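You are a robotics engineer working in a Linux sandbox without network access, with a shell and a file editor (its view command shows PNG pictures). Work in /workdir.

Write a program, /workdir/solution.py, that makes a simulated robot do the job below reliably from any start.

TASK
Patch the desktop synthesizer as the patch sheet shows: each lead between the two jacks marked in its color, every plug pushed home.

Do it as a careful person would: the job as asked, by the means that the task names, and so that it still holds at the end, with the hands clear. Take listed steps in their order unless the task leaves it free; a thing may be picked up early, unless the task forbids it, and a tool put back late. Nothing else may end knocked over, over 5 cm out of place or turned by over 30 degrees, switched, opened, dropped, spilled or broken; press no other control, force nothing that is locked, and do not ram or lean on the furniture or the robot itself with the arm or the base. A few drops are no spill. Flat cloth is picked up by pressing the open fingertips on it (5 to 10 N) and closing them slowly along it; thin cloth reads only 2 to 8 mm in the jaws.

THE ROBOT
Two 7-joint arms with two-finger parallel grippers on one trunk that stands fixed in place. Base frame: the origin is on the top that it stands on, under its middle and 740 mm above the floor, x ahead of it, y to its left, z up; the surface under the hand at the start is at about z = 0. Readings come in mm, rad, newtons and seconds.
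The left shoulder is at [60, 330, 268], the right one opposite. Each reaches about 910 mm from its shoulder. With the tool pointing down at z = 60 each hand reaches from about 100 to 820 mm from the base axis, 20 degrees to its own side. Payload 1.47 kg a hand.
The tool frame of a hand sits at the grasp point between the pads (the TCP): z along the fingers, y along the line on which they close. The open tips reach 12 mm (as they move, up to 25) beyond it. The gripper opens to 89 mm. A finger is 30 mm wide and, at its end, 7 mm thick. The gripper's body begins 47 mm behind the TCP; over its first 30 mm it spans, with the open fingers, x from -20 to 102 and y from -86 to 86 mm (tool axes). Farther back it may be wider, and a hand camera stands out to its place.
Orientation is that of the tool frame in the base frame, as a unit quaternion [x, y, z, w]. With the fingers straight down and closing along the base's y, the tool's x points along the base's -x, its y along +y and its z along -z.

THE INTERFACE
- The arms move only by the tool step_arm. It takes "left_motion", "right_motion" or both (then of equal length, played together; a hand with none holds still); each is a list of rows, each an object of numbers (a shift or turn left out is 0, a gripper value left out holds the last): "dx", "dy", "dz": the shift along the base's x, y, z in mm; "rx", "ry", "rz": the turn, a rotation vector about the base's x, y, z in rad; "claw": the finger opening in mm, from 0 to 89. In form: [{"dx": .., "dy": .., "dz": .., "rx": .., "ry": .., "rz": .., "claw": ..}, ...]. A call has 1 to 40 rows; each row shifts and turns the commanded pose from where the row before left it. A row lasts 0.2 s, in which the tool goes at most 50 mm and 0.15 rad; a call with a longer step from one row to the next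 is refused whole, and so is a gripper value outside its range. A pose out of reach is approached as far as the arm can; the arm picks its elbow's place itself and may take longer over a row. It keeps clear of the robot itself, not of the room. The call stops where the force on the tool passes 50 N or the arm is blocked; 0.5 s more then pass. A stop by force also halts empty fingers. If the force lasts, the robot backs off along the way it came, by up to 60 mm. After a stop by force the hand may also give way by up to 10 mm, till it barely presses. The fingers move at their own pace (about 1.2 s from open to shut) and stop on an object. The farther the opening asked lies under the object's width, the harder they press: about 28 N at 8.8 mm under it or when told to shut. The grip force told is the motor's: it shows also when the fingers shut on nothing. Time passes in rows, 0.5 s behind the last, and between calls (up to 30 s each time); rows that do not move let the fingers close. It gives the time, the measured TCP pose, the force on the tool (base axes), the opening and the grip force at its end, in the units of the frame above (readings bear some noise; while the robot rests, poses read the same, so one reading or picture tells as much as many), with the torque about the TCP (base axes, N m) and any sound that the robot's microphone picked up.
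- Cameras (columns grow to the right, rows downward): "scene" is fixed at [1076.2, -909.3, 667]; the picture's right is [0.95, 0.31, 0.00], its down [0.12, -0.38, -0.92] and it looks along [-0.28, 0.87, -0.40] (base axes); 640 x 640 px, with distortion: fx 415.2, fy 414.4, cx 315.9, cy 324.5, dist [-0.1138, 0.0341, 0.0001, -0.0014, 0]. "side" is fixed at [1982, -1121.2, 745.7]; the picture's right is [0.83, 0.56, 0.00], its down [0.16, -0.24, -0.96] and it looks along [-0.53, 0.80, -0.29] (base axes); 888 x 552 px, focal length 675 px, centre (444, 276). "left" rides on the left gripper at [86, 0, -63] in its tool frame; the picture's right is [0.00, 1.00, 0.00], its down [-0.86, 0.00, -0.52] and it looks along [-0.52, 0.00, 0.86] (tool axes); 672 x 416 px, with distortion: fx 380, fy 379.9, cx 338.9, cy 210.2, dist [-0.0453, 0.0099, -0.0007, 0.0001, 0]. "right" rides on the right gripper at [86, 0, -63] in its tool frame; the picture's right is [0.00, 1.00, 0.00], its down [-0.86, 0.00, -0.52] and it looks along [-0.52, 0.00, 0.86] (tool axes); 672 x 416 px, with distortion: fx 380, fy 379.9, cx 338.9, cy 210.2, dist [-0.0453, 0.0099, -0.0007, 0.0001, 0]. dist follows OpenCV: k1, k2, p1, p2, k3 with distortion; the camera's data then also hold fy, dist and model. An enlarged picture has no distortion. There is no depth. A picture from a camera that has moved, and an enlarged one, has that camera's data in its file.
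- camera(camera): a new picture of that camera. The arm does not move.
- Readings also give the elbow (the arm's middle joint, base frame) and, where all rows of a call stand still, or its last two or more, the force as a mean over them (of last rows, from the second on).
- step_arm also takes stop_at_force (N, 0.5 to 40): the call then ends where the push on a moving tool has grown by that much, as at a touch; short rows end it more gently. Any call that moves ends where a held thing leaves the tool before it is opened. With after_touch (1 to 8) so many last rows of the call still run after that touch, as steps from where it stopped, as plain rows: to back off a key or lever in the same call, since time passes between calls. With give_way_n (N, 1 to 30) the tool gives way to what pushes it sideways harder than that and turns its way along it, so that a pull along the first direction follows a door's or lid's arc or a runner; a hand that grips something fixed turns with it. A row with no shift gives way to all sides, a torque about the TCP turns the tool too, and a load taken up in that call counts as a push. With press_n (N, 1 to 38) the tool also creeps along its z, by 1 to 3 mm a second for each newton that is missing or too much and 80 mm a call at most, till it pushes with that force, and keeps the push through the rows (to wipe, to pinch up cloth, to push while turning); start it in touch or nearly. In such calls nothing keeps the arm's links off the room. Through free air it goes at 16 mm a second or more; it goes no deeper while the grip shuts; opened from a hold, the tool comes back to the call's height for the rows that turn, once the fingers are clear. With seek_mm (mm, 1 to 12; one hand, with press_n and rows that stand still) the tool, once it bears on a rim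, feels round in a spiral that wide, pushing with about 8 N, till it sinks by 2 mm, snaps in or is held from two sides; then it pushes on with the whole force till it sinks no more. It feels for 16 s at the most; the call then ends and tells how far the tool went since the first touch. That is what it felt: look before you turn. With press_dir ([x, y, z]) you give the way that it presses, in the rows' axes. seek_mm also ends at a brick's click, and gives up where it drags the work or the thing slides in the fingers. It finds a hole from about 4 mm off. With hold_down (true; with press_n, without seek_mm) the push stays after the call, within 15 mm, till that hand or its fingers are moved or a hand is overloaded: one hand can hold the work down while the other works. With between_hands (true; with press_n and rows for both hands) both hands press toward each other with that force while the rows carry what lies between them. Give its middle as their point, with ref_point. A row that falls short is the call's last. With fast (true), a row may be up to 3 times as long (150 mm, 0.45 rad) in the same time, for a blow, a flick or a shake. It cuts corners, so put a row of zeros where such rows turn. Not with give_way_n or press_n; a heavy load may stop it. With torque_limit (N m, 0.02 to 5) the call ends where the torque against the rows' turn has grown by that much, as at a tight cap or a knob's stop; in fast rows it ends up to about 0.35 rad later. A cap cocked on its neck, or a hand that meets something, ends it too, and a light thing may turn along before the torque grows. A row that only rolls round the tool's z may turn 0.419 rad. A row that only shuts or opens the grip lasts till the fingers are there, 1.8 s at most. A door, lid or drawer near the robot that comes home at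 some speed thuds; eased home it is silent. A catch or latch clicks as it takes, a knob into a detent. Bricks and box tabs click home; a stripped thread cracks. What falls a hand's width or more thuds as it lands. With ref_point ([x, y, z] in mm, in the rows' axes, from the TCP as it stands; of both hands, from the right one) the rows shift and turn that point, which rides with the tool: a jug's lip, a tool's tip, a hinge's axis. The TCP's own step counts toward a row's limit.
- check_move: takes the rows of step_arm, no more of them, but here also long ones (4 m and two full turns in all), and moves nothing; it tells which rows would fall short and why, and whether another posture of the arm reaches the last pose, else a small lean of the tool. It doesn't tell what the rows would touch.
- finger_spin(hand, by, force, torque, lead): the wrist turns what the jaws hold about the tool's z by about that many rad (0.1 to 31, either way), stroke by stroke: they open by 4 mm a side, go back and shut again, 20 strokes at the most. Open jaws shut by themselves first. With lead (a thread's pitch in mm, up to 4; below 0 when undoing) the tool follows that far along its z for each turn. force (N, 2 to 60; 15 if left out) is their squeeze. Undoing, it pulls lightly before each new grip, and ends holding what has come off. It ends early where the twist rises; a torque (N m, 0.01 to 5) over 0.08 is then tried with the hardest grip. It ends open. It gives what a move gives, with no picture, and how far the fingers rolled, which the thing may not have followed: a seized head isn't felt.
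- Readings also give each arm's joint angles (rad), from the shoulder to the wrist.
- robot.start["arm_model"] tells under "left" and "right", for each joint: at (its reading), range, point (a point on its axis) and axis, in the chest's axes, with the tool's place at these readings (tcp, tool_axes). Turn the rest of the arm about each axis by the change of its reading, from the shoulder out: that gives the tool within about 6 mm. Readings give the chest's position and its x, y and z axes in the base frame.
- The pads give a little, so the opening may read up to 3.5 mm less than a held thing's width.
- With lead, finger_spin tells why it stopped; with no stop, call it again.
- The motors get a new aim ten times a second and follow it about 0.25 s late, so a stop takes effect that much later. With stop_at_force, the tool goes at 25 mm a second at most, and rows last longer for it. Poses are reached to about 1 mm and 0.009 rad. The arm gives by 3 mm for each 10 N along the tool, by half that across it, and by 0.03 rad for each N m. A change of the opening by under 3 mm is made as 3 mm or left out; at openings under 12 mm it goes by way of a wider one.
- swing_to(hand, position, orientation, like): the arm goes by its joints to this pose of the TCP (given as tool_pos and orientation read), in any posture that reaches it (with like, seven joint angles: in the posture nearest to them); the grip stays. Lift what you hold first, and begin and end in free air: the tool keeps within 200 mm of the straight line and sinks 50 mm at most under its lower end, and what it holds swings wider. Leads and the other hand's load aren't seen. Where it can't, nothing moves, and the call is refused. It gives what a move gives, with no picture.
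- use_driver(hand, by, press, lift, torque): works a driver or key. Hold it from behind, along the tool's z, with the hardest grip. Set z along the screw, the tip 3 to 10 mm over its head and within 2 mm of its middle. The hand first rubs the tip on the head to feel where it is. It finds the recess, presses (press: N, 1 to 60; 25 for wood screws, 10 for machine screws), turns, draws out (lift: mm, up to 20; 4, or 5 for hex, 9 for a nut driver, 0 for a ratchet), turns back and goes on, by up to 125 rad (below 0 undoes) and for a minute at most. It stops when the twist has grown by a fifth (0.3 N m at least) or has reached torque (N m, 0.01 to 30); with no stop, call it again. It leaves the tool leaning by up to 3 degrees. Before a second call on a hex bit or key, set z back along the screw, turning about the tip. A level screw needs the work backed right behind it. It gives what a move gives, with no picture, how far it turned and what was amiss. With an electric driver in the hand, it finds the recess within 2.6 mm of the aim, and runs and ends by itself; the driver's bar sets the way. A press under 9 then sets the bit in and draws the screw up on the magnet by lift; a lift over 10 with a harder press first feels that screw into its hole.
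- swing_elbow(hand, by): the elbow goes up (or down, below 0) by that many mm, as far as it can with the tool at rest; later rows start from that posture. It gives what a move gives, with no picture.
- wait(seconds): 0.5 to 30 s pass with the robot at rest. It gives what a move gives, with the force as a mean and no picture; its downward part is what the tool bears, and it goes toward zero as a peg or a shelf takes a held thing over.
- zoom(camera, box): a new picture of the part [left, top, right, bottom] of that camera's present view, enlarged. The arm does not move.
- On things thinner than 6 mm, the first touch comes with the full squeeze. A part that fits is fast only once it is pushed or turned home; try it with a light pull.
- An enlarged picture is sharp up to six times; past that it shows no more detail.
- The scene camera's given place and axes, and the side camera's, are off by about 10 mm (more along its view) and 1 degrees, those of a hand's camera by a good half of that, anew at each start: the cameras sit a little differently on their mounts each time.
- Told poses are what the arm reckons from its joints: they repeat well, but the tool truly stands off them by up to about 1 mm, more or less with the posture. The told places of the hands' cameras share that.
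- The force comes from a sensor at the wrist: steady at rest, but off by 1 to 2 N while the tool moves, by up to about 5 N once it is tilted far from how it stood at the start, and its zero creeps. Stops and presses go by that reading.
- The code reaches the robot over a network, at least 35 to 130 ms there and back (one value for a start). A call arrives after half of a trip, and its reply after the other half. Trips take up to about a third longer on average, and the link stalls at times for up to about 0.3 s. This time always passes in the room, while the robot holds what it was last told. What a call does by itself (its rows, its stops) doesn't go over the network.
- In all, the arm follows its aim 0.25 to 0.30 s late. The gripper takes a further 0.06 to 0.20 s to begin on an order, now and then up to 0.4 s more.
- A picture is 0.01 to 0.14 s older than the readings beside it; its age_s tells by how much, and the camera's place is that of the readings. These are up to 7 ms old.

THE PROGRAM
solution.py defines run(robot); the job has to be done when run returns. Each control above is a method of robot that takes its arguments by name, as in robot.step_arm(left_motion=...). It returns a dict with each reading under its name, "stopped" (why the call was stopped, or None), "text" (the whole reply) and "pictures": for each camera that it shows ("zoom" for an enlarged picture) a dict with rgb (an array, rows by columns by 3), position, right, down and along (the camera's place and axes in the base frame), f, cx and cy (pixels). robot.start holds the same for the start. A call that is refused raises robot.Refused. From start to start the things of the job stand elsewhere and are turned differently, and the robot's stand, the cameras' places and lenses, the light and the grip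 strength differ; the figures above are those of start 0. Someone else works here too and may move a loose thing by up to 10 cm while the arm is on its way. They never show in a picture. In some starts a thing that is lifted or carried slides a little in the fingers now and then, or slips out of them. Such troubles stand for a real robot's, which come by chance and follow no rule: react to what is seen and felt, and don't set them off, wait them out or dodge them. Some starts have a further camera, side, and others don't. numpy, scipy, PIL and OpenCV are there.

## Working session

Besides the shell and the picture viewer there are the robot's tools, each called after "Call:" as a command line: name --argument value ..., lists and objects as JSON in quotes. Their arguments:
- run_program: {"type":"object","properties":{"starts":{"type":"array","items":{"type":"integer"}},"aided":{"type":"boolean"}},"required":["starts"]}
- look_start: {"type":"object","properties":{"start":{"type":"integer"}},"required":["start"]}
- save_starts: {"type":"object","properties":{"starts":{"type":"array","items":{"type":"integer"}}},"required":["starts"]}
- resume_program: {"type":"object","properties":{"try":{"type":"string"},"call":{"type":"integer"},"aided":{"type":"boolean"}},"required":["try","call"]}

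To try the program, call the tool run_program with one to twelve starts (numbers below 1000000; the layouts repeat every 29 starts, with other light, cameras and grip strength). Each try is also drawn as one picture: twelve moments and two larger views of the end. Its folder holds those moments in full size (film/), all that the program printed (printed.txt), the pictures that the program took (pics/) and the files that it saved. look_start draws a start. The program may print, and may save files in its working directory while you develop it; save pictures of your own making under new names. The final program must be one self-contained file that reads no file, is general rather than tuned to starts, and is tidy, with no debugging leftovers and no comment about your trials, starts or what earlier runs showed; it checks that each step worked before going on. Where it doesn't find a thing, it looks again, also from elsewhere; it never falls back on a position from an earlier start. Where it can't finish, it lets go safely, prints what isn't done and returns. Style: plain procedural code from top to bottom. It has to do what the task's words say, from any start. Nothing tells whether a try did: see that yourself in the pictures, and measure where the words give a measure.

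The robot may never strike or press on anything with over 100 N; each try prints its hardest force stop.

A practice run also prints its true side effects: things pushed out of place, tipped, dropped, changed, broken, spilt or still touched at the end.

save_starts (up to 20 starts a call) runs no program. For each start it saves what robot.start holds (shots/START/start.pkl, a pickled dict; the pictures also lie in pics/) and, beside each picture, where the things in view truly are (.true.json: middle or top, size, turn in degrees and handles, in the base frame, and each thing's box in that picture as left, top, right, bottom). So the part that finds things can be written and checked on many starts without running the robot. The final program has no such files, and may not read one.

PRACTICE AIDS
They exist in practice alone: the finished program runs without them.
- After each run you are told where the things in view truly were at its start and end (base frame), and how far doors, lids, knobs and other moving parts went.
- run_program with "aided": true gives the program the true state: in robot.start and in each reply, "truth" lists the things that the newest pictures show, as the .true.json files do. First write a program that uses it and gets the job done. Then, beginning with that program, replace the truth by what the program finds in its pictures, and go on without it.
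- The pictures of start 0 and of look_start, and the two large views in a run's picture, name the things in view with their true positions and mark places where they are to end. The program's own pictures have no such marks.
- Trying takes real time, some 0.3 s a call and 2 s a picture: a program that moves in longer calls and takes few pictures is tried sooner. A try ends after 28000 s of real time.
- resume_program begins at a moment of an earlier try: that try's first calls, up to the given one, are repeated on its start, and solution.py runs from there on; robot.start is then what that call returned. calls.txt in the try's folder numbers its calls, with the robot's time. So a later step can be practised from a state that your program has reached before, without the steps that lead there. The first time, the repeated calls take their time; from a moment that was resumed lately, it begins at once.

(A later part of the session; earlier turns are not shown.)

```bash
cd /workdir; ls; ls src dev runs | head -100; for s in 0 29 58 87 116 145; do echo "== $s"; cat runs/018_start$s/log.txt | cut -c1-220 | head -70; done
```

```text
b.sh
d.sh
dev
hv.py
l.sh
mont.py
p.sh
pics
runs
shots
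solution.py
src
start0
tmp
v.py
dev:
e1.py
e2.py
e3.py
e4.py
e5.py
e6.py
e7.py
e8.py
e9.py
kin.py
lib0.py
lib1.py
log.py
quick.py
rec.py
t_aid.py
t_all.py
t_cal.py
t_survey.py
t_sw.py
truth.py
x1.py

runs:
003_start0
004_start0
005_start0
006_start0
007_start0
008_start0
009_start0
010_start0
011_start0
012_start0
013_start1
013_start12
013_start14
013_start17
013_start18
013_start2
013_start20
013_start25
013_start27
013_start3
013_start4
013_start9
014_start18
015_start0
015_start1
015_start14
015_start4
016_start0
016_start1
016_start10
016_start11
016_start13
016_start14
016_start2
016_start4
016_start5
016_start6
016_start7
016_start8
017_start0
017_start6
018_start0
018_start116
018_start145
018_start29
018_start58
018_start87

src:
a_head.py
b_arm.py
c_move.py
d_cam.py
e_synth.py
f_sheet.py
g_survey.py
i_plan.py
j_handle.py
setup_dev.py
== 0
   3.5 namespace(colour='orange', claw=10.3, pin=False, mode='give')
   3.5 plan orange right j4 3.79 rear u=-150 yaw -60 H 330 rest [-354. -112.]
  21.6 seen [-350.91   61.55  -36.09] axis [-0.01  1.    0.  ] off [0. 0. 0.]
  21.6 then right j4 3.36 rear u=-150 yaw -60 H 330 rest [-354. -112.]
  28.4     picked tilt 90 in tool [-0.9  0.4 27.4] at [-351.3   61.6  -35.8] F [1.2 0.2 0.9] w 11.2 2.4 
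  45.5     start tilt 60 in tool [-2.7 -1.6 28.5] at [-150.3  -89.5   21.6] F [ 0.3 -0.3  0. ] w 11.2 2.3 
  47.2     pivot 0.60 tilt 47 in tool [-3.4 -1.6 29.7] at [-150.3  -90.2   -2.3] F [ 0.8 -0.7  0.8] w 11.2 2.3 
  48.4     pivot 0.80 tilt 30 in tool [-4.7 -1.2 30.9] at [-149.9  -90.5  -12.1] F [ 0.4 -0.1 -0.2] w 11.2 2.3 
  49.5     pivot 1.00 tilt 29 in tool [-4.4 -1.4 31.4] at [-150.1  -90.2  -19.6] F [ 0.2 -0.4  0.1] w 11.2 2.0 
  50.8     firm tilt 29 in tool [-4.4 -1.4 31.4] at [-150.1  -90.2  -19.6] F [ 0.3 -0.4  0.2] w 11.2 23.0 
  52.3 held [-4.87 -0.96 30.79] 29
  56.6 aim [-4.2  -1.57 31.66] 0
  62.6     enter depth 0.1 F [ 0.3 -0.2  8.2] False 
  64.9     enter depth 0.1 F [-2.9 -0.9 13. ] False 
  67.5     enter depth 0.2 F [ 2.6 -0.1 14. ] False 
  69.7     enter depth 0.1 F [ 1.5 -3.6 17.4] False 
  72.2     enter depth 0.1 F [ 2.8  1.3 20.8] False 
  74.4     enter depth 0.3 F [-0.7 -1.9 24.6] False 
  76.8     enter depth 1.0 F [ 2.7  0.5 24.3] False 
  79.0     enter depth 1.0 F [-3.3  0.4 27.3] False 
  81.2     enter depth 1.4 F [-1.3 -2.2 25.3] False 
  84.2     give depth 16.4 F [0.8 0.  1.1] False stopped in row 13 (right hand): the force on the tool passed its limit
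  84.2     end tilt 9 in tool [-11.9  -1.5  17.2] at [-143.7  -61.1   11.6] F [0.8 0.  1.1] w 11.2 22.7 stopped in row 13 (right hand)
  84.2     plug z [464.0, -31.0, 70.0]
  88.9 real 219.20244336128235 6.997096231
  88.9 plan orange right j5 1.20 rear u=-75 yaw -30 H 115 rest None
  97.8 seen [-341.38  -95.31  -35.59] axis [-0.51 -0.86  0.  ] off [-16.24  12.42   8.5 ]
  97.8 then right j5 1.68 rear u=-75 yaw -30 H 115 rest None
 104.8     picked tilt 89 in tool [-1.5 -0.8 27. ] at [-341.5  -95.6  -35.9] F [-1.3  0.3 -1.1] w 11.2 2.0 
 110.3     start tilt 59 in tool [-1.4 -1.3 27.3] at [-75.  -89.6  21.3] F [-0.4 -0.2 -0.3] w 11.2 2.3 
 112.0     pivot 0.60 tilt 48 in tool [-2.4 -0.5 27.9] at [-75.2 -90.7  -3.1] F [ 0.7 -0.2  0.2] w 11.2 2.7 
 113.2     pivot 0.80 tilt 29 in tool [-4.2 -1.4 29.6] at [-74.2 -90.4 -11.4] F [ 0.7 -0.5 -0.6] w 11.2 2.6 
 114.3     pivot 1.00 tilt 27 in tool [-4.2 -1.3 29.6] at [-75.  -90.5 -20.4] F [-0.2  0.1 -0.8] w 11.2 2.7 
 115.6     firm tilt 27 in tool [-4.2 -1.3 29.8] at [-75.  -90.5 -20.2] F [ 0.   0.  -0.5] w 11.2 22.9 
 117.1 held [-3.69 -0.92 29.61] 27
 123.4 aim [-3.22 -1.   30.13] 1
 127.0     enter depth -0.4 F [-3.4 -3.  11.2] False 
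 129.4     enter depth -0.4 F [-3.9 -1.9 14.3] False 
 131.8     enter depth -0.3 F [-0.2 -1.8 18.2] False 
 134.2     enter depth -0.2 F [-0.2 -2.8 22.4] False 
 136.7     enter depth -0.2 F [ 0.9  1.2 26.1] False 
 139.1     enter depth 1.1 F [-0.9  1.1 29.2] False 
 141.7     enter depth 9.2 F [ 0.   4.1 -0.3] False 
 145.3     give depth 14.8 F [-0.2  1.1  1.2] False stopped in row 14 (right hand): the force on the tool changed by as mu
 145.3     end tilt 2 in tool [-3.  -0.9 25.7] at [-94.1  10.5  12.3] F [-0.2  1.1  1.2] w 11.2 22.5 stopped in row 14 (right hand)
 145.3     plug z [395.0, 21.0, 59.0]
 150.2 real 348.6437819004059 7.598514345
== 29
   3.3 namespace(colour='orange', claw=10.0, pin=False, mode='adm')
   3.3 plan orange right j4 3.79 rear u=-150 yaw -60 H 330 rest [-354. -112.]
  21.3 seen [-350.91   61.55  -36.09] axis [-0.01  1.    0.  ] off [0. 0. 0.]
  21.3 then right j4 3.37 rear u=-150 yaw -60 H 330 rest [-354. -112.]
  28.6     picked tilt 90 in tool [-0.8 -0.5 27.6] at [-351.4   61.4  -35.7] F [1.1 0.6 0. ] w 11.2 15.5 
  45.8     start tilt 60 in tool [-1.2  0.3 27.4] at [-150.5  -90.    21.4] F [0.2 0.2 0.2] w 11.2 27.9 
  47.5     pivot 0.60 tilt 60 in tool [-1.3 -0.1 28.1] at [-149.8  -91.1   -0.9] F [ 0.7 -0.7  3.3] w 11.2 27.9 
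  48.8     pivot 0.80 tilt 60 in tool [-1.6 -0.  27.7] at [-150.7  -92.4  -11.4] F [5.4 0.3 1.9] w 11.2 28.5 
  49.9     pivot 1.00 tilt 59 in tool [-1.6  0.5 27.7] at [-150.3  -92.4  -19.3] F [ 7.  -0.5  3.6] w 11.2 28.5 
  51.1     pivot 1.12 tilt 59 in tool [-1.4 -0.2 28.4] at [-149.9  -92.3  -22.6] F [ 8.7 -1.2  6.8] w 11.2 27.5 
  52.0     firm tilt 59 in tool [-1.4 -0.2 28.2] at [-149.9  -92.3  -22.8] F [ 8.9 -1.   6.3] w 11.2 27.9 
  53.5 held [-1.81  0.29 28.42] 59
  57.9 aim [-1.14 -0.25 28.03] 16
  63.4     enter depth 0.7 F [-0.1 -0.4  8.7] False 
  65.7     enter depth 0.6 F [-2.4 -0.5 10. ] False 
  67.9     enter depth 1.2 F [ 2.6 -0.9  8.6] False 
  70.2     enter depth 1.2 F [-2.6 -0.8 11.9] False 
  72.4     enter depth 1.4 F [1.  2.  8.1] False 
  74.7     enter depth 1.3 F [-0.9 -1.7  6.8] False 
  77.0     enter depth 1.3 F [-0.2  1.5  5.9] False 
  79.2     enter depth 1.5 F [ 0.  -1.7  7. ] False 
  81.7     enter depth 1.3 F [-0.2 -0.3  6.9] False 
  82.5     adm depth 1.3 F [-1.  -0.9 12.9] False 
  83.3     adm depth 1.4 F [-0.7 -1.  16.4] False 
  84.2     adm depth 1.8 F [-2.6 -2.1 20.2] False 
  85.0     adm depth 3.2 F [-5.4 -2.4 23.3] False 
  85.8     adm depth 5.0 F [-6.2 -2.9 24. ] False 
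  86.6     adm depth 6.6 F [-5.5 -3.2 27. ] False 
  87.5     adm depth 7.4 F [-5.4 -3.1 26.1] False 
  88.3     adm depth 10.7 F [-4.4 -2.1 20. ] False 
  89.1     adm depth 10.8 F [-3.8 -1.8 23.1] False 
  90.0     adm depth 10.9 F [-4.  -0.4 28.1] False 
  90.8     adm depth 11.0 F [-1.9  0.5 27.7] False 
  91.6     adm depth 10.9 F [-2.   0.4 27.7] False 
  92.4     relax depth 11.1 F [ 5.   2.6 11.8] False 
  92.4     end tilt 44 in tool [-3.9  0.5 22.5] at [-148.8  -46.2   15.8] F [ 5.   2.6 11.8] w 11.2 28.1 
  92.4     plug z [454.0, -36.0, 65.0]
  97.7 real 236.86777591705322 6.872067723
  97.7 plan orange right j5 1.20 rear u=-75 yaw -30 H 115 rest None
 107.2 seen [-341.05  -88.98  -36.09] axis [-0.41 -0.91  0.  ] off [-22.57  12.8    8.  ]
 107.2 then right j5 1.81 rear u=-75 yaw -30 H 115 rest None
 116.6     picked tilt 89 in tool [-1.6  0.1 26.5] at [-341.4  -89.   -36.2] F [-0.8 -0.3 -0.1] w 11.2 18.1 
 122.1     start tilt 59 in tool [-2.2  0.4 27.7] at [-74.3 -90.5  21.7] F [-0.2  0.   0.1] w 11.2 18.4 
 123.8     pivot 0.60 tilt 59 in tool [-2.2 -0.3 27.1] at [-75.  -91.4  -0.9] F [ 0.3 -0.6  2.6] w 11.2 18.1 
 125.2     pivot 0.80 tilt 52 in tool [-2.7  0.1 27.5] at [-77.6 -93.9 -12.5] F [ 6.1 -0.5  0.9] w 11.2 17.8 
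 126.3     pivot 1.00 tilt 52 in tool [-2.6  0.1 27.6] at [-75.6 -93.8 -17.5] F [10.1 -1.8  2. ] w 11.2 17.5 
 127.4     pivot 1.12 tilt 52 in tool [-2.7 -0.2 27.9] at [-74.9 -93.9 -22.1] F [13.6 -0.9  4.4] w 11.2 17.4 
 128.3     firm tilt 52 in tool [-2.6 -0.1 27.7] at [-74.8 -93.8 -22.3] F [13.7 -0.9  3.9] w 11.2 17.0 
 129.7 held [-1.99 -0.12 27.55] 50
 134.4 aim [-2.62  0.07 27.59] 12
 146.5     enter depth -0.2 F [-1.9 -2.9 11. ] False 
 148.9     enter depth -0.2 F [-4.6 -4.6 15.6] False 
 151.4     enter depth -0.2 F [-1.  -3.6 20.4] False 
 153.8     enter depth 2.3 F [-0.6 -5.8 19.4] False 
 155.9     enter depth 2.8 F [ 0.4  0.4 12.1] False 
 156.7     adm depth 3.1 F [-0.4 -1.6 17.5] False 
 157.6     adm depth 3.4 F [-2.  -3.4 21.7] False 
 158.4     adm depth 5.2 F [-4.1 -5.1 23.9] False 
 159.2     adm depth 10.6 F [-4.  -5.6 18.2] False 
 160.0     adm depth 10.6 F [-4.8 -6.5 23.8] False 
 160.9     adm depth 10.8 F [-2.2 -4.2 25.6] False 
 161.7     adm depth 10.8 F [-2.5 -3.1 27.4] False 
 162.5     adm depth 10.9 F [-1.6 -1.9 27.3] False 
 163.4     adm depth 10.8 F [ 0.3 -3.9 27.1] False 
 164.2     adm depth 10.9 F [-0.3  0.2 26.6] False 
 165.0     adm depth 10.9 F [ 1.8 -1.3 26.3] False 
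 165.8     adm depth 10.9 F [-0.4  0.3 26.9] False 
 166.8     relax depth 10.9 F [ 4.4  3.6 10.8] False 
 166.8     end tilt 35 in tool [-8.7  0.1 22.4] at [-97.2  12.8  14.5] F [ 4.4  3.6 10.8] w 11.2 17.8 
 166.8     plug z [392.0, 15.0, 67.0]
== 58
   3.8 namespace(colour='orange', claw=0, pin=False, mode='give')
   3.8 plan orange right j4 3.79 rear u=-150 yaw -60 H 330 rest [-354. -112.]
  20.3 seen [-350.91   61.55  -36.09] axis [-0.01  1.    0.  ] off [0. 0. 0.]
  20.3 then right j4 3.36 rear u=-150 yaw -60 H 330 rest [-354. -112.]
  27.2     picked tilt 90 in tool [-0.5  0.2 27.1] at [-351.2   61.4  -36.3] F [0.3 0.5 0. ] w 11.2 27.9 
  44.5     start tilt 60 in tool [-1.2 -0.4 27.1] at [-150.1  -90.1   22.1] F [0.2 0.2 0. ] w 11.2 28.2 
  46.7     pivot 0.60 tilt 60 in tool [-1.2 -0.4 27.6] at [-150.2  -91.    -1.4] F [ 0.5 -0.4  3.5] w 11.2 27.9 
  48.0     pivot 0.80 tilt 60 in tool [-1.3 -0.1 26.8] at [-150.8  -92.1  -12.2] F [3.9 0.1 1.1] w 11.2 27.6 
  49.2     pivot 1.00 tilt 60 in tool [-1.1 -0.1 27.9] at [-149.8  -92.   -18.1] F [ 5.6 -0.9  2.4] w 11.2 27.9 
  50.3     pivot 1.12 tilt 60 in tool [-1.1  0.1 27.2] at [-149.6  -91.9  -22.8] F [ 7.1 -0.5  6.6] w 11.2 27.9 
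  50.3     firm tilt 60 in tool [-1.1  0.1 27.2] at [-149.6  -91.9  -22.8] F [ 7.1 -0.5  6.6] w 11.2 27.9 
  52.0 held [-0.74  0.34 26.91] 60
  56.1 aim [-0.79 -0.13 27.93] 17
  65.3     enter depth 0.8 F [-1.8 -0.2  9.4] False 
  67.6     enter depth 0.8 F [-2.1  0.9  9.1] False 
  70.0     enter depth 1.1 F [ 1.2 -0.3  9.1] False 
  72.3     enter depth 1.1 F [-1.7 -2.9  9.7] False 
  74.6     enter depth 1.2 F [-1.9  2.8  9.2] False 
  76.9     enter depth 1.1 F [-2.  -3.1  9.5] False 
  79.4     enter depth 0.9 F [0.5 1.8 6.4] False 
  81.7     enter depth 1.3 F [-0.4 -2.   6.3] False 
  83.9     enter depth 1.1 F [-1.5  1.3  6.3] False 
  87.4     give depth 10.9 F [-3.4  1.  26.7] False 
  87.4     end tilt 40 in tool [-4.4 -0.3 21.8] at [-147.6  -46.4   16.2] F [-3.4  1.  26.7] w 11.2 27.6 
  87.4     plug z [454.0, -34.0, 66.0]
  93.6 real 230.70955801010132 6.923707992
  93.6 plan orange right j5 1.20 rear u=-75 yaw -30 H 115 rest None
 104.0 seen [-339.86  -89.06  -36.09] axis [-0.44 -0.9   0.  ] off [-22.48  13.98   8.  ]
 104.0 then right j5 1.75 rear u=-75 yaw -30 H 115 rest None
 113.7     picked tilt 90 in tool [-0.3  0.6 26.8] at [-339.3  -89.2  -36.7] F [-0.1 -0.2  0.6] w 11.2 27.8 
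 119.3     start tilt 60 in tool [-0.5 -0.1 26.9] at [-75.8 -90.8  21.9] F [ 0.4 -0.2  0.2] w 11.2 28.2 
 121.2     pivot 0.60 tilt 60 in tool [-0.7 -0.3 26.7] at [-75.1 -91.   -1.3] F [ 0.  -0.3  2.8] w 11.2 27.4 
 122.6     pivot 0.80 tilt 60 in tool [-1.   0.1 26.6] at [-76.6 -93.3 -12.4] F [ 5.  -0.9  0.5] w 11.2 28.1 
 123.7     pivot 1.00 tilt 60 in tool [-1.1  0.8 27.4] at [-74.8 -93.3 -16.6] F [ 9.4 -0.3  3. ] w 11.2 27.6 
 124.9     pivot 1.12 tilt 60 in tool [-1.1  0.5 27. ] at [-74.2 -93.4 -22. ] F [11.9 -0.2  5.8] w 11.2 27.7 
 124.9     firm tilt 60 in tool [-1.1  0.5 27. ] at [-74.2 -93.4 -22. ] F [11.9 -0.2  5.8] w 11.2 27.7 
 126.3 held [-1.36  0.04 26.93] 58
 130.9 aim [-0.8   0.24 26.17] 24
 143.3     enter depth 0.6 F [-2.5 -2.1  9. ] False 
 145.7     enter depth 0.7 F [-3.  -0.6 10.6] False 
 147.9     enter depth 1.0 F [ 2.1 -1.1 10.4] False 
 150.3     enter depth 0.8 F [-3.6 -3.9 12.8] False 
 152.6     enter depth 0.9 F [-4.4  1.4 11. ] False 
 154.9     enter depth 1.0 F [-3.4 -2.5 13.6] False 
 157.2     enter depth 1.3 F [ 0.9 -0.5 12.1] False 
 159.5     enter depth 1.3 F [-2.  -0.6  9.5] False 
 161.8     enter depth 1.4 F [-0.4 -4.3 10. ] False 
 165.2     give depth 11.8 F [-1.5 -6.7 27.6] False 
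 165.2     end tilt 50 in tool [-3.3  0.4 20.9] at [-97.   18.1  13.6] F [-1.5 -6.7 27.6] w 11.2 28.3 
 165.2     plug z [391.0, 18.0, 64.0]
 171.0 real 382.73966217041016 7.562330675
== 87
   3.5 namespace(colour='orange', claw=10.0, pin=True, mode='adm')
   3.5 plan orange right j5 2.13 pin u=0 yaw 90 H 330 rest [-148. -200.]
  26.8 seen [-350.91   61.55  -36.09] axis [-0.01  1.    0.  ] off [0. 0. 0.]
  26.8 then right j5 1.68 pin u=0 yaw 90 H 330 rest [-148. -200.]
  33.5     picked tilt 90 in tool [-0.6  0.7 26.8] at [-350.6   61.7  -36.5] F [0.2 0.2 0.4] w 11.2 18.1 
  45.3     start tilt 60 in tool [-0.4  0.1 27.3] at [   0.3 -112.5    6.3] F [-0.1  0.2  0.1] w 11.2 17.3 
  46.7     pivot 0.60 tilt 59 in tool [-0.2  0.7 27.6] at [  -1.4 -103.6    7.6] F [7.4 0.8 0.6] w 11.2 17.7 
  48.6     pivot 0.80 tilt 20 in tool [-6.6  0.4 32. ] at [  0.9 -88.3   5. ] F [0.  0.1 0. ] w 11.2 26.2 
  49.6     pivot 1.00 tilt 19 in tool [-7.   0.4 31.5] at [ -0.1 -88.8   5.5] F [-0.1  0.   0. ] w 11.2 28.3 
  50.6     pivot 1.12 tilt 19 in tool [-6.3  0.3 31.8] at [ -0.1 -87.6   6.8] F [ 3.2 -0.3 -0.5] w 11.2 27.9 
  51.6     firm tilt 19 in tool [-6.4  0.3 31.8] at [ -0.1 -87.5   6.8] F [ 3.5 -0.2 -0.8] w 11.2 27.8 
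  53.0 held [-6.82  0.81 31.88] 19
  57.5 aim [-6.46  0.43 31.66] 0
  61.3     enter depth 0.1 F [-3.  -2.4  9.9] False 
  63.9     enter depth 0.2 F [-5.5 -1.9 14.7] False 
  66.3     enter depth 4.7 F [1.4 5.  3.9] False 
  67.1     adm depth 7.3 F [0.4 2.9 3.4] False 
  68.0     adm depth 7.8 F [-1.6  0.6  8.9] False 
  68.8     adm depth 8.9 F [-2.8 -0.8 12.9] False 
  69.7     adm depth 9.8 F [-3.4 -2.  15. ] False 
  70.5     adm depth 13.9 F [-1.6 -1.3 13. ] True 
  71.4     relax depth 13.9 F [1.5 2.3 4.6] False 
  71.4     end tilt 2 in tool [-6.6  0.4 30.8] at [-90.8  11.1  13.5] F [1.5 2.3 4.6] w 11.2 28.0 
  71.4     plug z [396.0, 22.0, 57.0]
  76.8 real 152.42658257484436 4.443926195
  76.8 plan orange right j4 0.76 rear u=-125 yaw -90 H 115 rest None
  89.7 seen [-150.87 -187.93  -40.72] axis [-0.79 -0.55 -0.29] off [-11.77  -3.13   3.37]
  89.7 then right j4 1.02 rear u=-125 yaw -90 H 115 rest None
  96.1     picked tilt 74 in tool [-1.3 -0.2 27.3] at [-151.3 -188.   -41. ] F [-0.1 -0.3  0.5] w 11.2 17.1 
 101.3     start tilt 61 in tool [-0.9 -0.5 27. ] at [-125.2  -89.5   21. ] F [-0.1  0.2  0.2] w 11.2 17.0 
 103.1     pivot 0.60 tilt 61 in tool [-1.1  0.1 27.6] at [-123.6  -91.7   -1.4] F [0.4 0.  1.4] w 11.2 17.0 
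 104.5     pivot 0.80 tilt 60 in tool [-0.9 -0.2 27.7] at [-126.9  -92.5  -11.3] F [4.7 1.  1.3] w 11.2 16.8 
 105.7     pivot 1.00 tilt 60 in tool [-0.9 -0.7 26.8] at [-125.4  -92.5  -19.2] F [ 6.6 -1.   2.2] w 11.2 17.0 
 106.8     pivot 1.12 tilt 59 in tool [-0.8 -0.2 27.8] at [-124.9  -92.4  -22.2] F [ 8.6 -0.8  4.9] w 11.2 16.8 
 107.8     firm tilt 59 in tool [-0.8 -0.2 27.6] at [-124.9  -92.4  -22.4] F [ 8.8 -0.9  4.5] w 11.2 16.9 
 109.4 held [-1.37  0.04 27.22] 59
 115.0 aim [ 0.19  0.14 27.21] 9
 124.2     enter depth 0.4 F [-1.1 -1.7  9.6] False 
 126.5     enter depth 0.4 F [-1.5 -2.2 11.5] False 
 129.0     enter depth 0.6 F [ 2.1 -1.2 12.8] False 
 131.3     enter depth 0.6 F [-1.5 -4.8 16.2] False 
 133.8     enter depth 0.7 F [-3.9  0.7 15.1] False 
 136.2     enter depth 0.9 F [-5.3 -2.6 17.7] False 
 138.6     enter depth 1.5 F [ 1.3  1.7 14.4] False 
 141.0     enter depth 1.4 F [-3.5  1.2 14.8] False 
 143.3     enter depth 1.5 F [-0.4 -3.4 11.6] False 
 144.1     adm depth 1.6 F [-0.2 -2.7 17. ] False 
 145.0     adm depth 1.8 F [-1.4 -3.1 21.4] False 
 145.8     adm depth 3.3 F [-3.9 -3.4 23.2] False 
 146.7     adm depth 8.0 F [-5.5 -2.1 20.1] False 
 147.6     adm depth 9.3 F [-5.3 -0.4 20.8] False 
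 148.4     adm depth 9.3 F [-4.6 -0.7 25.2] False 
 149.2     adm depth 9.4 F [-4.2 -1.4 30.7] False 
 150.1     adm depth 9.4 F [-2.5 -0.6 30.4] False 
 150.9     adm depth 9.5 F [-0.2  0.3 29.8] False 
 151.9     adm depth 9.5 F [-0.4  0.3 29.8] False 
 152.8     adm depth 9.5 F [-0.3  0.3 29.8] False 
 153.6     adm depth 9.5 F [-0.4  0.3 29.7] False 
 154.5     relax depth 9.6 F [ 4.9  4.8 14.2] False 
 154.5     end tilt 30 in tool [-5.5 -0.1 22.3] at [-146.1  -49.1   17.9] F [ 4.9  4.8 14.2] w 11.2 17.1 
 154.5     plug z [456.0, -34.0, 68.0]
 159.9 real 330.7727448940277 5.333019124
== 116
   3.6 namespace(colour='orange', claw=0, pin=True, mode='give')
   3.6 plan orange right j5 2.13 pin u=0 yaw 90 H 330 rest [-148. -200.]
  36.8 seen [-350.91   61.55  -36.09] axis [-0.01  1.    0.  ] off [0. 0. 0.]
  36.8 then right j5 1.68 pin u=0 yaw 90 H 330 rest [-148. -200.]
  42.6     picked tilt 90 in tool [-0.4  0.2 27.3] at [-351.1   61.3  -36.2] F [ 0.1 -0.3  0.1] w 11.2 27.6 
  54.5     start tilt 61 in tool [-0.6  0.1 27.5] at [   0.3 -112.3    6.5] F [ 0.  -0.3 -0.4] w 11.2 28.1 
  55.9     pivot 0.60 tilt 59 in tool [-0.2  0.1 27.9] at [  -1.8 -103.6    7. ] F [ 6.4  1.5 -1.4] w 11.2 27.9 
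  57.3     pivot 0.80 tilt 25 in tool [-6.4  0.  32.9] at [  1.3 -89.5   4.9] F [ 1.8  0.3 -0.2] w 11.2 28.0 
  58.3     pivot 1.00 tilt 24 in tool [-6.7  0.4 32.7] at [ -0.1 -89.2   5.7] F [ 3.6  0.9 -0.8] w 11.2 27.1 
  59.4     pivot 1.12 tilt 19 in tool [-7.8  0.8 33. ] at [ -0.6 -86.    7. ] F [ 4.1 -0.1  0.6] w 11.2 28.1 
  59.4     firm tilt 19 in tool [-7.8  0.8 33. ] at [ -0.6 -86.    7. ] F [ 4.1 -0.1  0.6] w 11.2 28.1 
  60.9 held [-8.   -0.29 33.05] 19
  65.3 aim [-7.69  0.18 33.03] 0
  69.1     enter depth 3.2 F [-2.   1.1  2.6] False 
  72.6     give depth 14.2 F [-3.6  1.2 20. ] True 
  72.6     end tilt 1 in tool [-8.   0.2 32. ] at [-90.7  13.   13.9] F [-3.6  1.2 20. ] w 11.2 27.8 
  72.6     plug z [396.0, 22.0, 57.0]
  78.8 real 141.81012558937073 4.514213109
  78.8 plan orange right j4 0.76 rear u=-125 yaw -90 H 115 rest None
  91.8 seen [-158.6  -178.53  -40.77] axis [-0.84 -0.46 -0.28] off [-21.23 -10.79   3.33]
  91.8 then right j4 1.04 rear u=-125 yaw -90 H 115 rest None
 100.3     picked tilt 73 in tool [-1.6 -0.1 27.5] at [-159.2 -178.7  -40.8] F [-0.3  0.1 -0.1] w 11.2 28.1 
 105.6     start tilt 60 in tool [-2.1  0.2 27.3] at [-124.5  -90.7   21.3] F [-0.2  0.4 -0.1] w 11.2 28.5 
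 107.4     pivot 0.60 tilt 60 in tool [-1.4  0.2 27.8] at [-124.5  -92.    -1.2] F [0.6 0.  3.2] w 11.2 27.6 
 108.8     pivot 0.80 tilt 56 in tool [-2.5 -0.5 28.2] at [-126.2  -93.1  -11.8] F [ 5.6 -1.   1.3] w 11.2 28.1 
 110.0     pivot 1.00 tilt 56 in tool [-2.5  0.2 27.8] at [-125.5  -93.1  -18.2] F [ 8.2 -0.5  2.8] w 11.2 28.2 
 111.3     pivot 1.12 tilt 56 in tool [-1.5 -0.2 27.9] at [-124.9  -93.1  -23.2] F [11.2 -0.8  5.7] w 11.2 28.5 
 111.3     firm tilt 56 in tool [-1.5 -0.2 27.9] at [-124.9  -93.1  -23.2] F [11.2 -0.8  5.7] w 11.2 28.5 
 113.0 held [-1.95 -0.16 27.34] 55
 118.7 aim [-2.16  0.11 27.51] 4
 130.1     enter depth -0.9 F [-1.2 -2.3  9.1] False 
 132.7     enter depth -0.6 F [-3.8 -4.2 17.3] False 
 135.3     enter depth -0.0 F [ 0.2 -2.3 21. ] False 
 137.9     enter depth 0.4 F [-3.9 -4.8 25.3] False 
 140.6     enter depth 0.7 F [-2.7 -0.9 26. ] False 
 142.9     enter depth 1.5 F [-2.1 -1.9 26.7] False 
 145.5     enter depth 2.5 F [ 0.8  2.8 19.8] False 
 147.7     enter depth 2.8 F [-6.2  2.7 14.3] False 
 151.0     give depth 8.2 F [-1.  -1.5  1.4] False stopped in row 14 (right hand): the force on the tool changed by as mu
 151.0     end tilt 1 in tool [-9.7 -0.4 22.4] at [-147.4  -58.7   17.7] F [-1.  -1.5  1.4] w 11.2 28.2 stopped in row 14 (right hand)
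 151.0     plug z [463.0, -35.0, 71.0]
 156.1 real 303.8488025665283 5.414286587
== 145
   3.5 namespace(colour='orange', claw=10.3, pin=True, mode='adm')
   3.5 plan orange right j5 2.13 pin u=0 yaw 90 H 330 rest [-148. -200.]
  36.8 seen [-350.91   61.55  -36.09] axis [-0.01  1.    0.  ] off [0. 0. 0.]
  36.8 then right j5 1.67 pin u=0 yaw 90 H 330 rest [-148. -200.]
  42.1     picked tilt 90 in tool [-0.4  0.  27.6] at [-350.9   61.1  -35.9] F [0. 0. 0.] w 11.2 2.6 
  53.8     start tilt 61 in tool [-1.3 -0.1 28.1] at [   0.5 -111.6    6.1] F [-0.2  0.2 -0.3] w 11.2 3.0 
  55.3     pivot 0.60 tilt 48 in tool [-2.7 -0.2 30.8] at [ -0.6 -99.2   5.8] F [ 0.5 -0.1 -0.7] w 11.2 3.2 
  56.4     pivot 0.80 tilt 34 in tool [-6.  -0.5 33.2] at [ -0.2 -92.9   6.2] F [ 0.8  0.2 -0.3] w 11.2 3.4 
  57.3     pivot 1.00 tilt 24 in tool [-7.6 -0.3 34.1] at [  0.5 -88.3   6.1] F [ 0.5  0.  -0.1] w 11.2 2.8 
  58.8     firm tilt 24 in tool [-7.5 -0.3 33.9] at [  0.6 -89.3   5.9] F [-0.2  0.1 -0.1] w 11.2 23.0 
  60.1 held [-7.6   0.41 33.66] 24
  64.4 aim [-7.73 -0.67 33.53] 0
  70.4     enter depth 3.5 F [-1.3  0.1  4.3] False 
  71.2     adm depth 5.8 F [-1.1  0.2  3.8] False 
  72.1     adm depth 6.8 F [-1.4 -0.7  6.3] False 
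  72.9     adm depth 7.7 F [-2.7 -2.1 11.5] False 
  73.7     adm depth 8.5 F [-3.1 -3.  15.5] False 
  74.5     adm depth 8.9 F [-2.1 -2.2 16.7] False 
  75.3     adm depth 9.8 F [-3.2 -3.6 20.5] False 
  76.2     adm depth 13.7 F [-1.1 -0.1 16.7] True 
  77.0     relax depth 13.7 F [1.7 3.1 6.3] False 
  77.0     end tilt 1 in tool [-7.7  0.1 32.9] at [-90.6  13.6  14.6] F [1.7 3.1 6.3] w 11.2 22.7 
  77.0     plug z [396.0, 22.0, 57.0]
  82.2 real 160.15349197387695 5.11548321
  82.2 plan orange right j4 0.76 rear u=-125 yaw -90 H 115 rest None
  95.4 seen [-148.8  -186.01  -40.78] axis [-0.8  -0.53 -0.28] off [-13.67  -1.05   3.32]
  95.4 then right j4 1.03 rear u=-125 yaw -90 H 115 rest None
 102.3     picked tilt 74 in tool [-1.5  0.3 27.1] at [-149.2 -185.6  -41.2] F [ 0.5  0.3 -0.5] w 11.2 2.4 
 107.4     start tilt 59 in tool [-1.8  0.2 27.1] at [-124.5  -90.4   21.2] F [ 0.  -0.2 -0.2] w 11.2 2.2 
 109.9     pivot 0.60 tilt 44 in tool [-1.9  0.4 29.1] at [-125.3  -89.5   -3.9] F [ 0.2 -0.1  0.1] w 11.2 1.8 
 111.0     pivot 0.80 tilt 38 in tool [-3.4  0.3 29.2] at [-124.4  -91.   -11.8] F [ 0.4  0.  -0.2] w 11.2 2.2 
 112.1     pivot 1.00 tilt 32 in tool [-3.4 -0.1 30.1] at [-124.9  -90.   -19.9] F [ 0.2 -0.1 -0.2] w 11.2 1.9 
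 113.3     firm tilt 32 in tool [-3.4 -0.1 29.9] at [-124.9  -90.   -20.1] F [ 0.2 -0.1  0. ] w 11.2 28.3 
 114.8 held [-3.26  0.13 30.49] 32
 120.3 aim [-3.53  0.49 30.07] 0
 126.5     enter depth -0.5 F [-2.8 -1.9 11.2] False 
 129.1     enter depth -0.1 F [-4.3 -2.7 16.6] False 
 131.5     enter depth 7.0 F [3.3 1.5 5.2] False 
 132.3     adm depth 7.0 F [ 1.6 -0.2  9.3] False 
 133.1     adm depth 7.0 F [-1.6 -2.7 16.1] False 
 133.9     adm depth 7.0 F [-1.1 -3.3 19.7] False 
 134.8     adm depth 7.0 F [-1.  -2.5 24.7] False 
 135.6     adm depth 7.0 F [-1.6 -3.9 28.6] False 
 136.4     adm depth 7.2 F [-0.6 -1.5 28. ] False 
 137.2     adm depth 7.3 F [-0.6 -1.6 27.9] False 
 138.0     adm depth 7.3 F [-0.9  0.1 27.7] False 
 138.8     adm depth 7.4 F [-0.8  0.  27.7] False 
 139.7     adm depth 7.4 F [-0.8  0.  27.5] False 
 140.5     adm depth 14.2 F [ 1.9  2.5 14. ] True 
 141.3     relax depth 14.2 F [3.5 3.7 7.2] False 
 141.3     end tilt 2 in tool [-4.3  0.2 29.3] at [-145.9  -54.1   12.7] F [3.5 3.7 7.2] w 11.2 27.7 
 141.3     plug z [458.0, -34.0, 57.0]
 146.8 real 297.87210273742676 5.983303923
```

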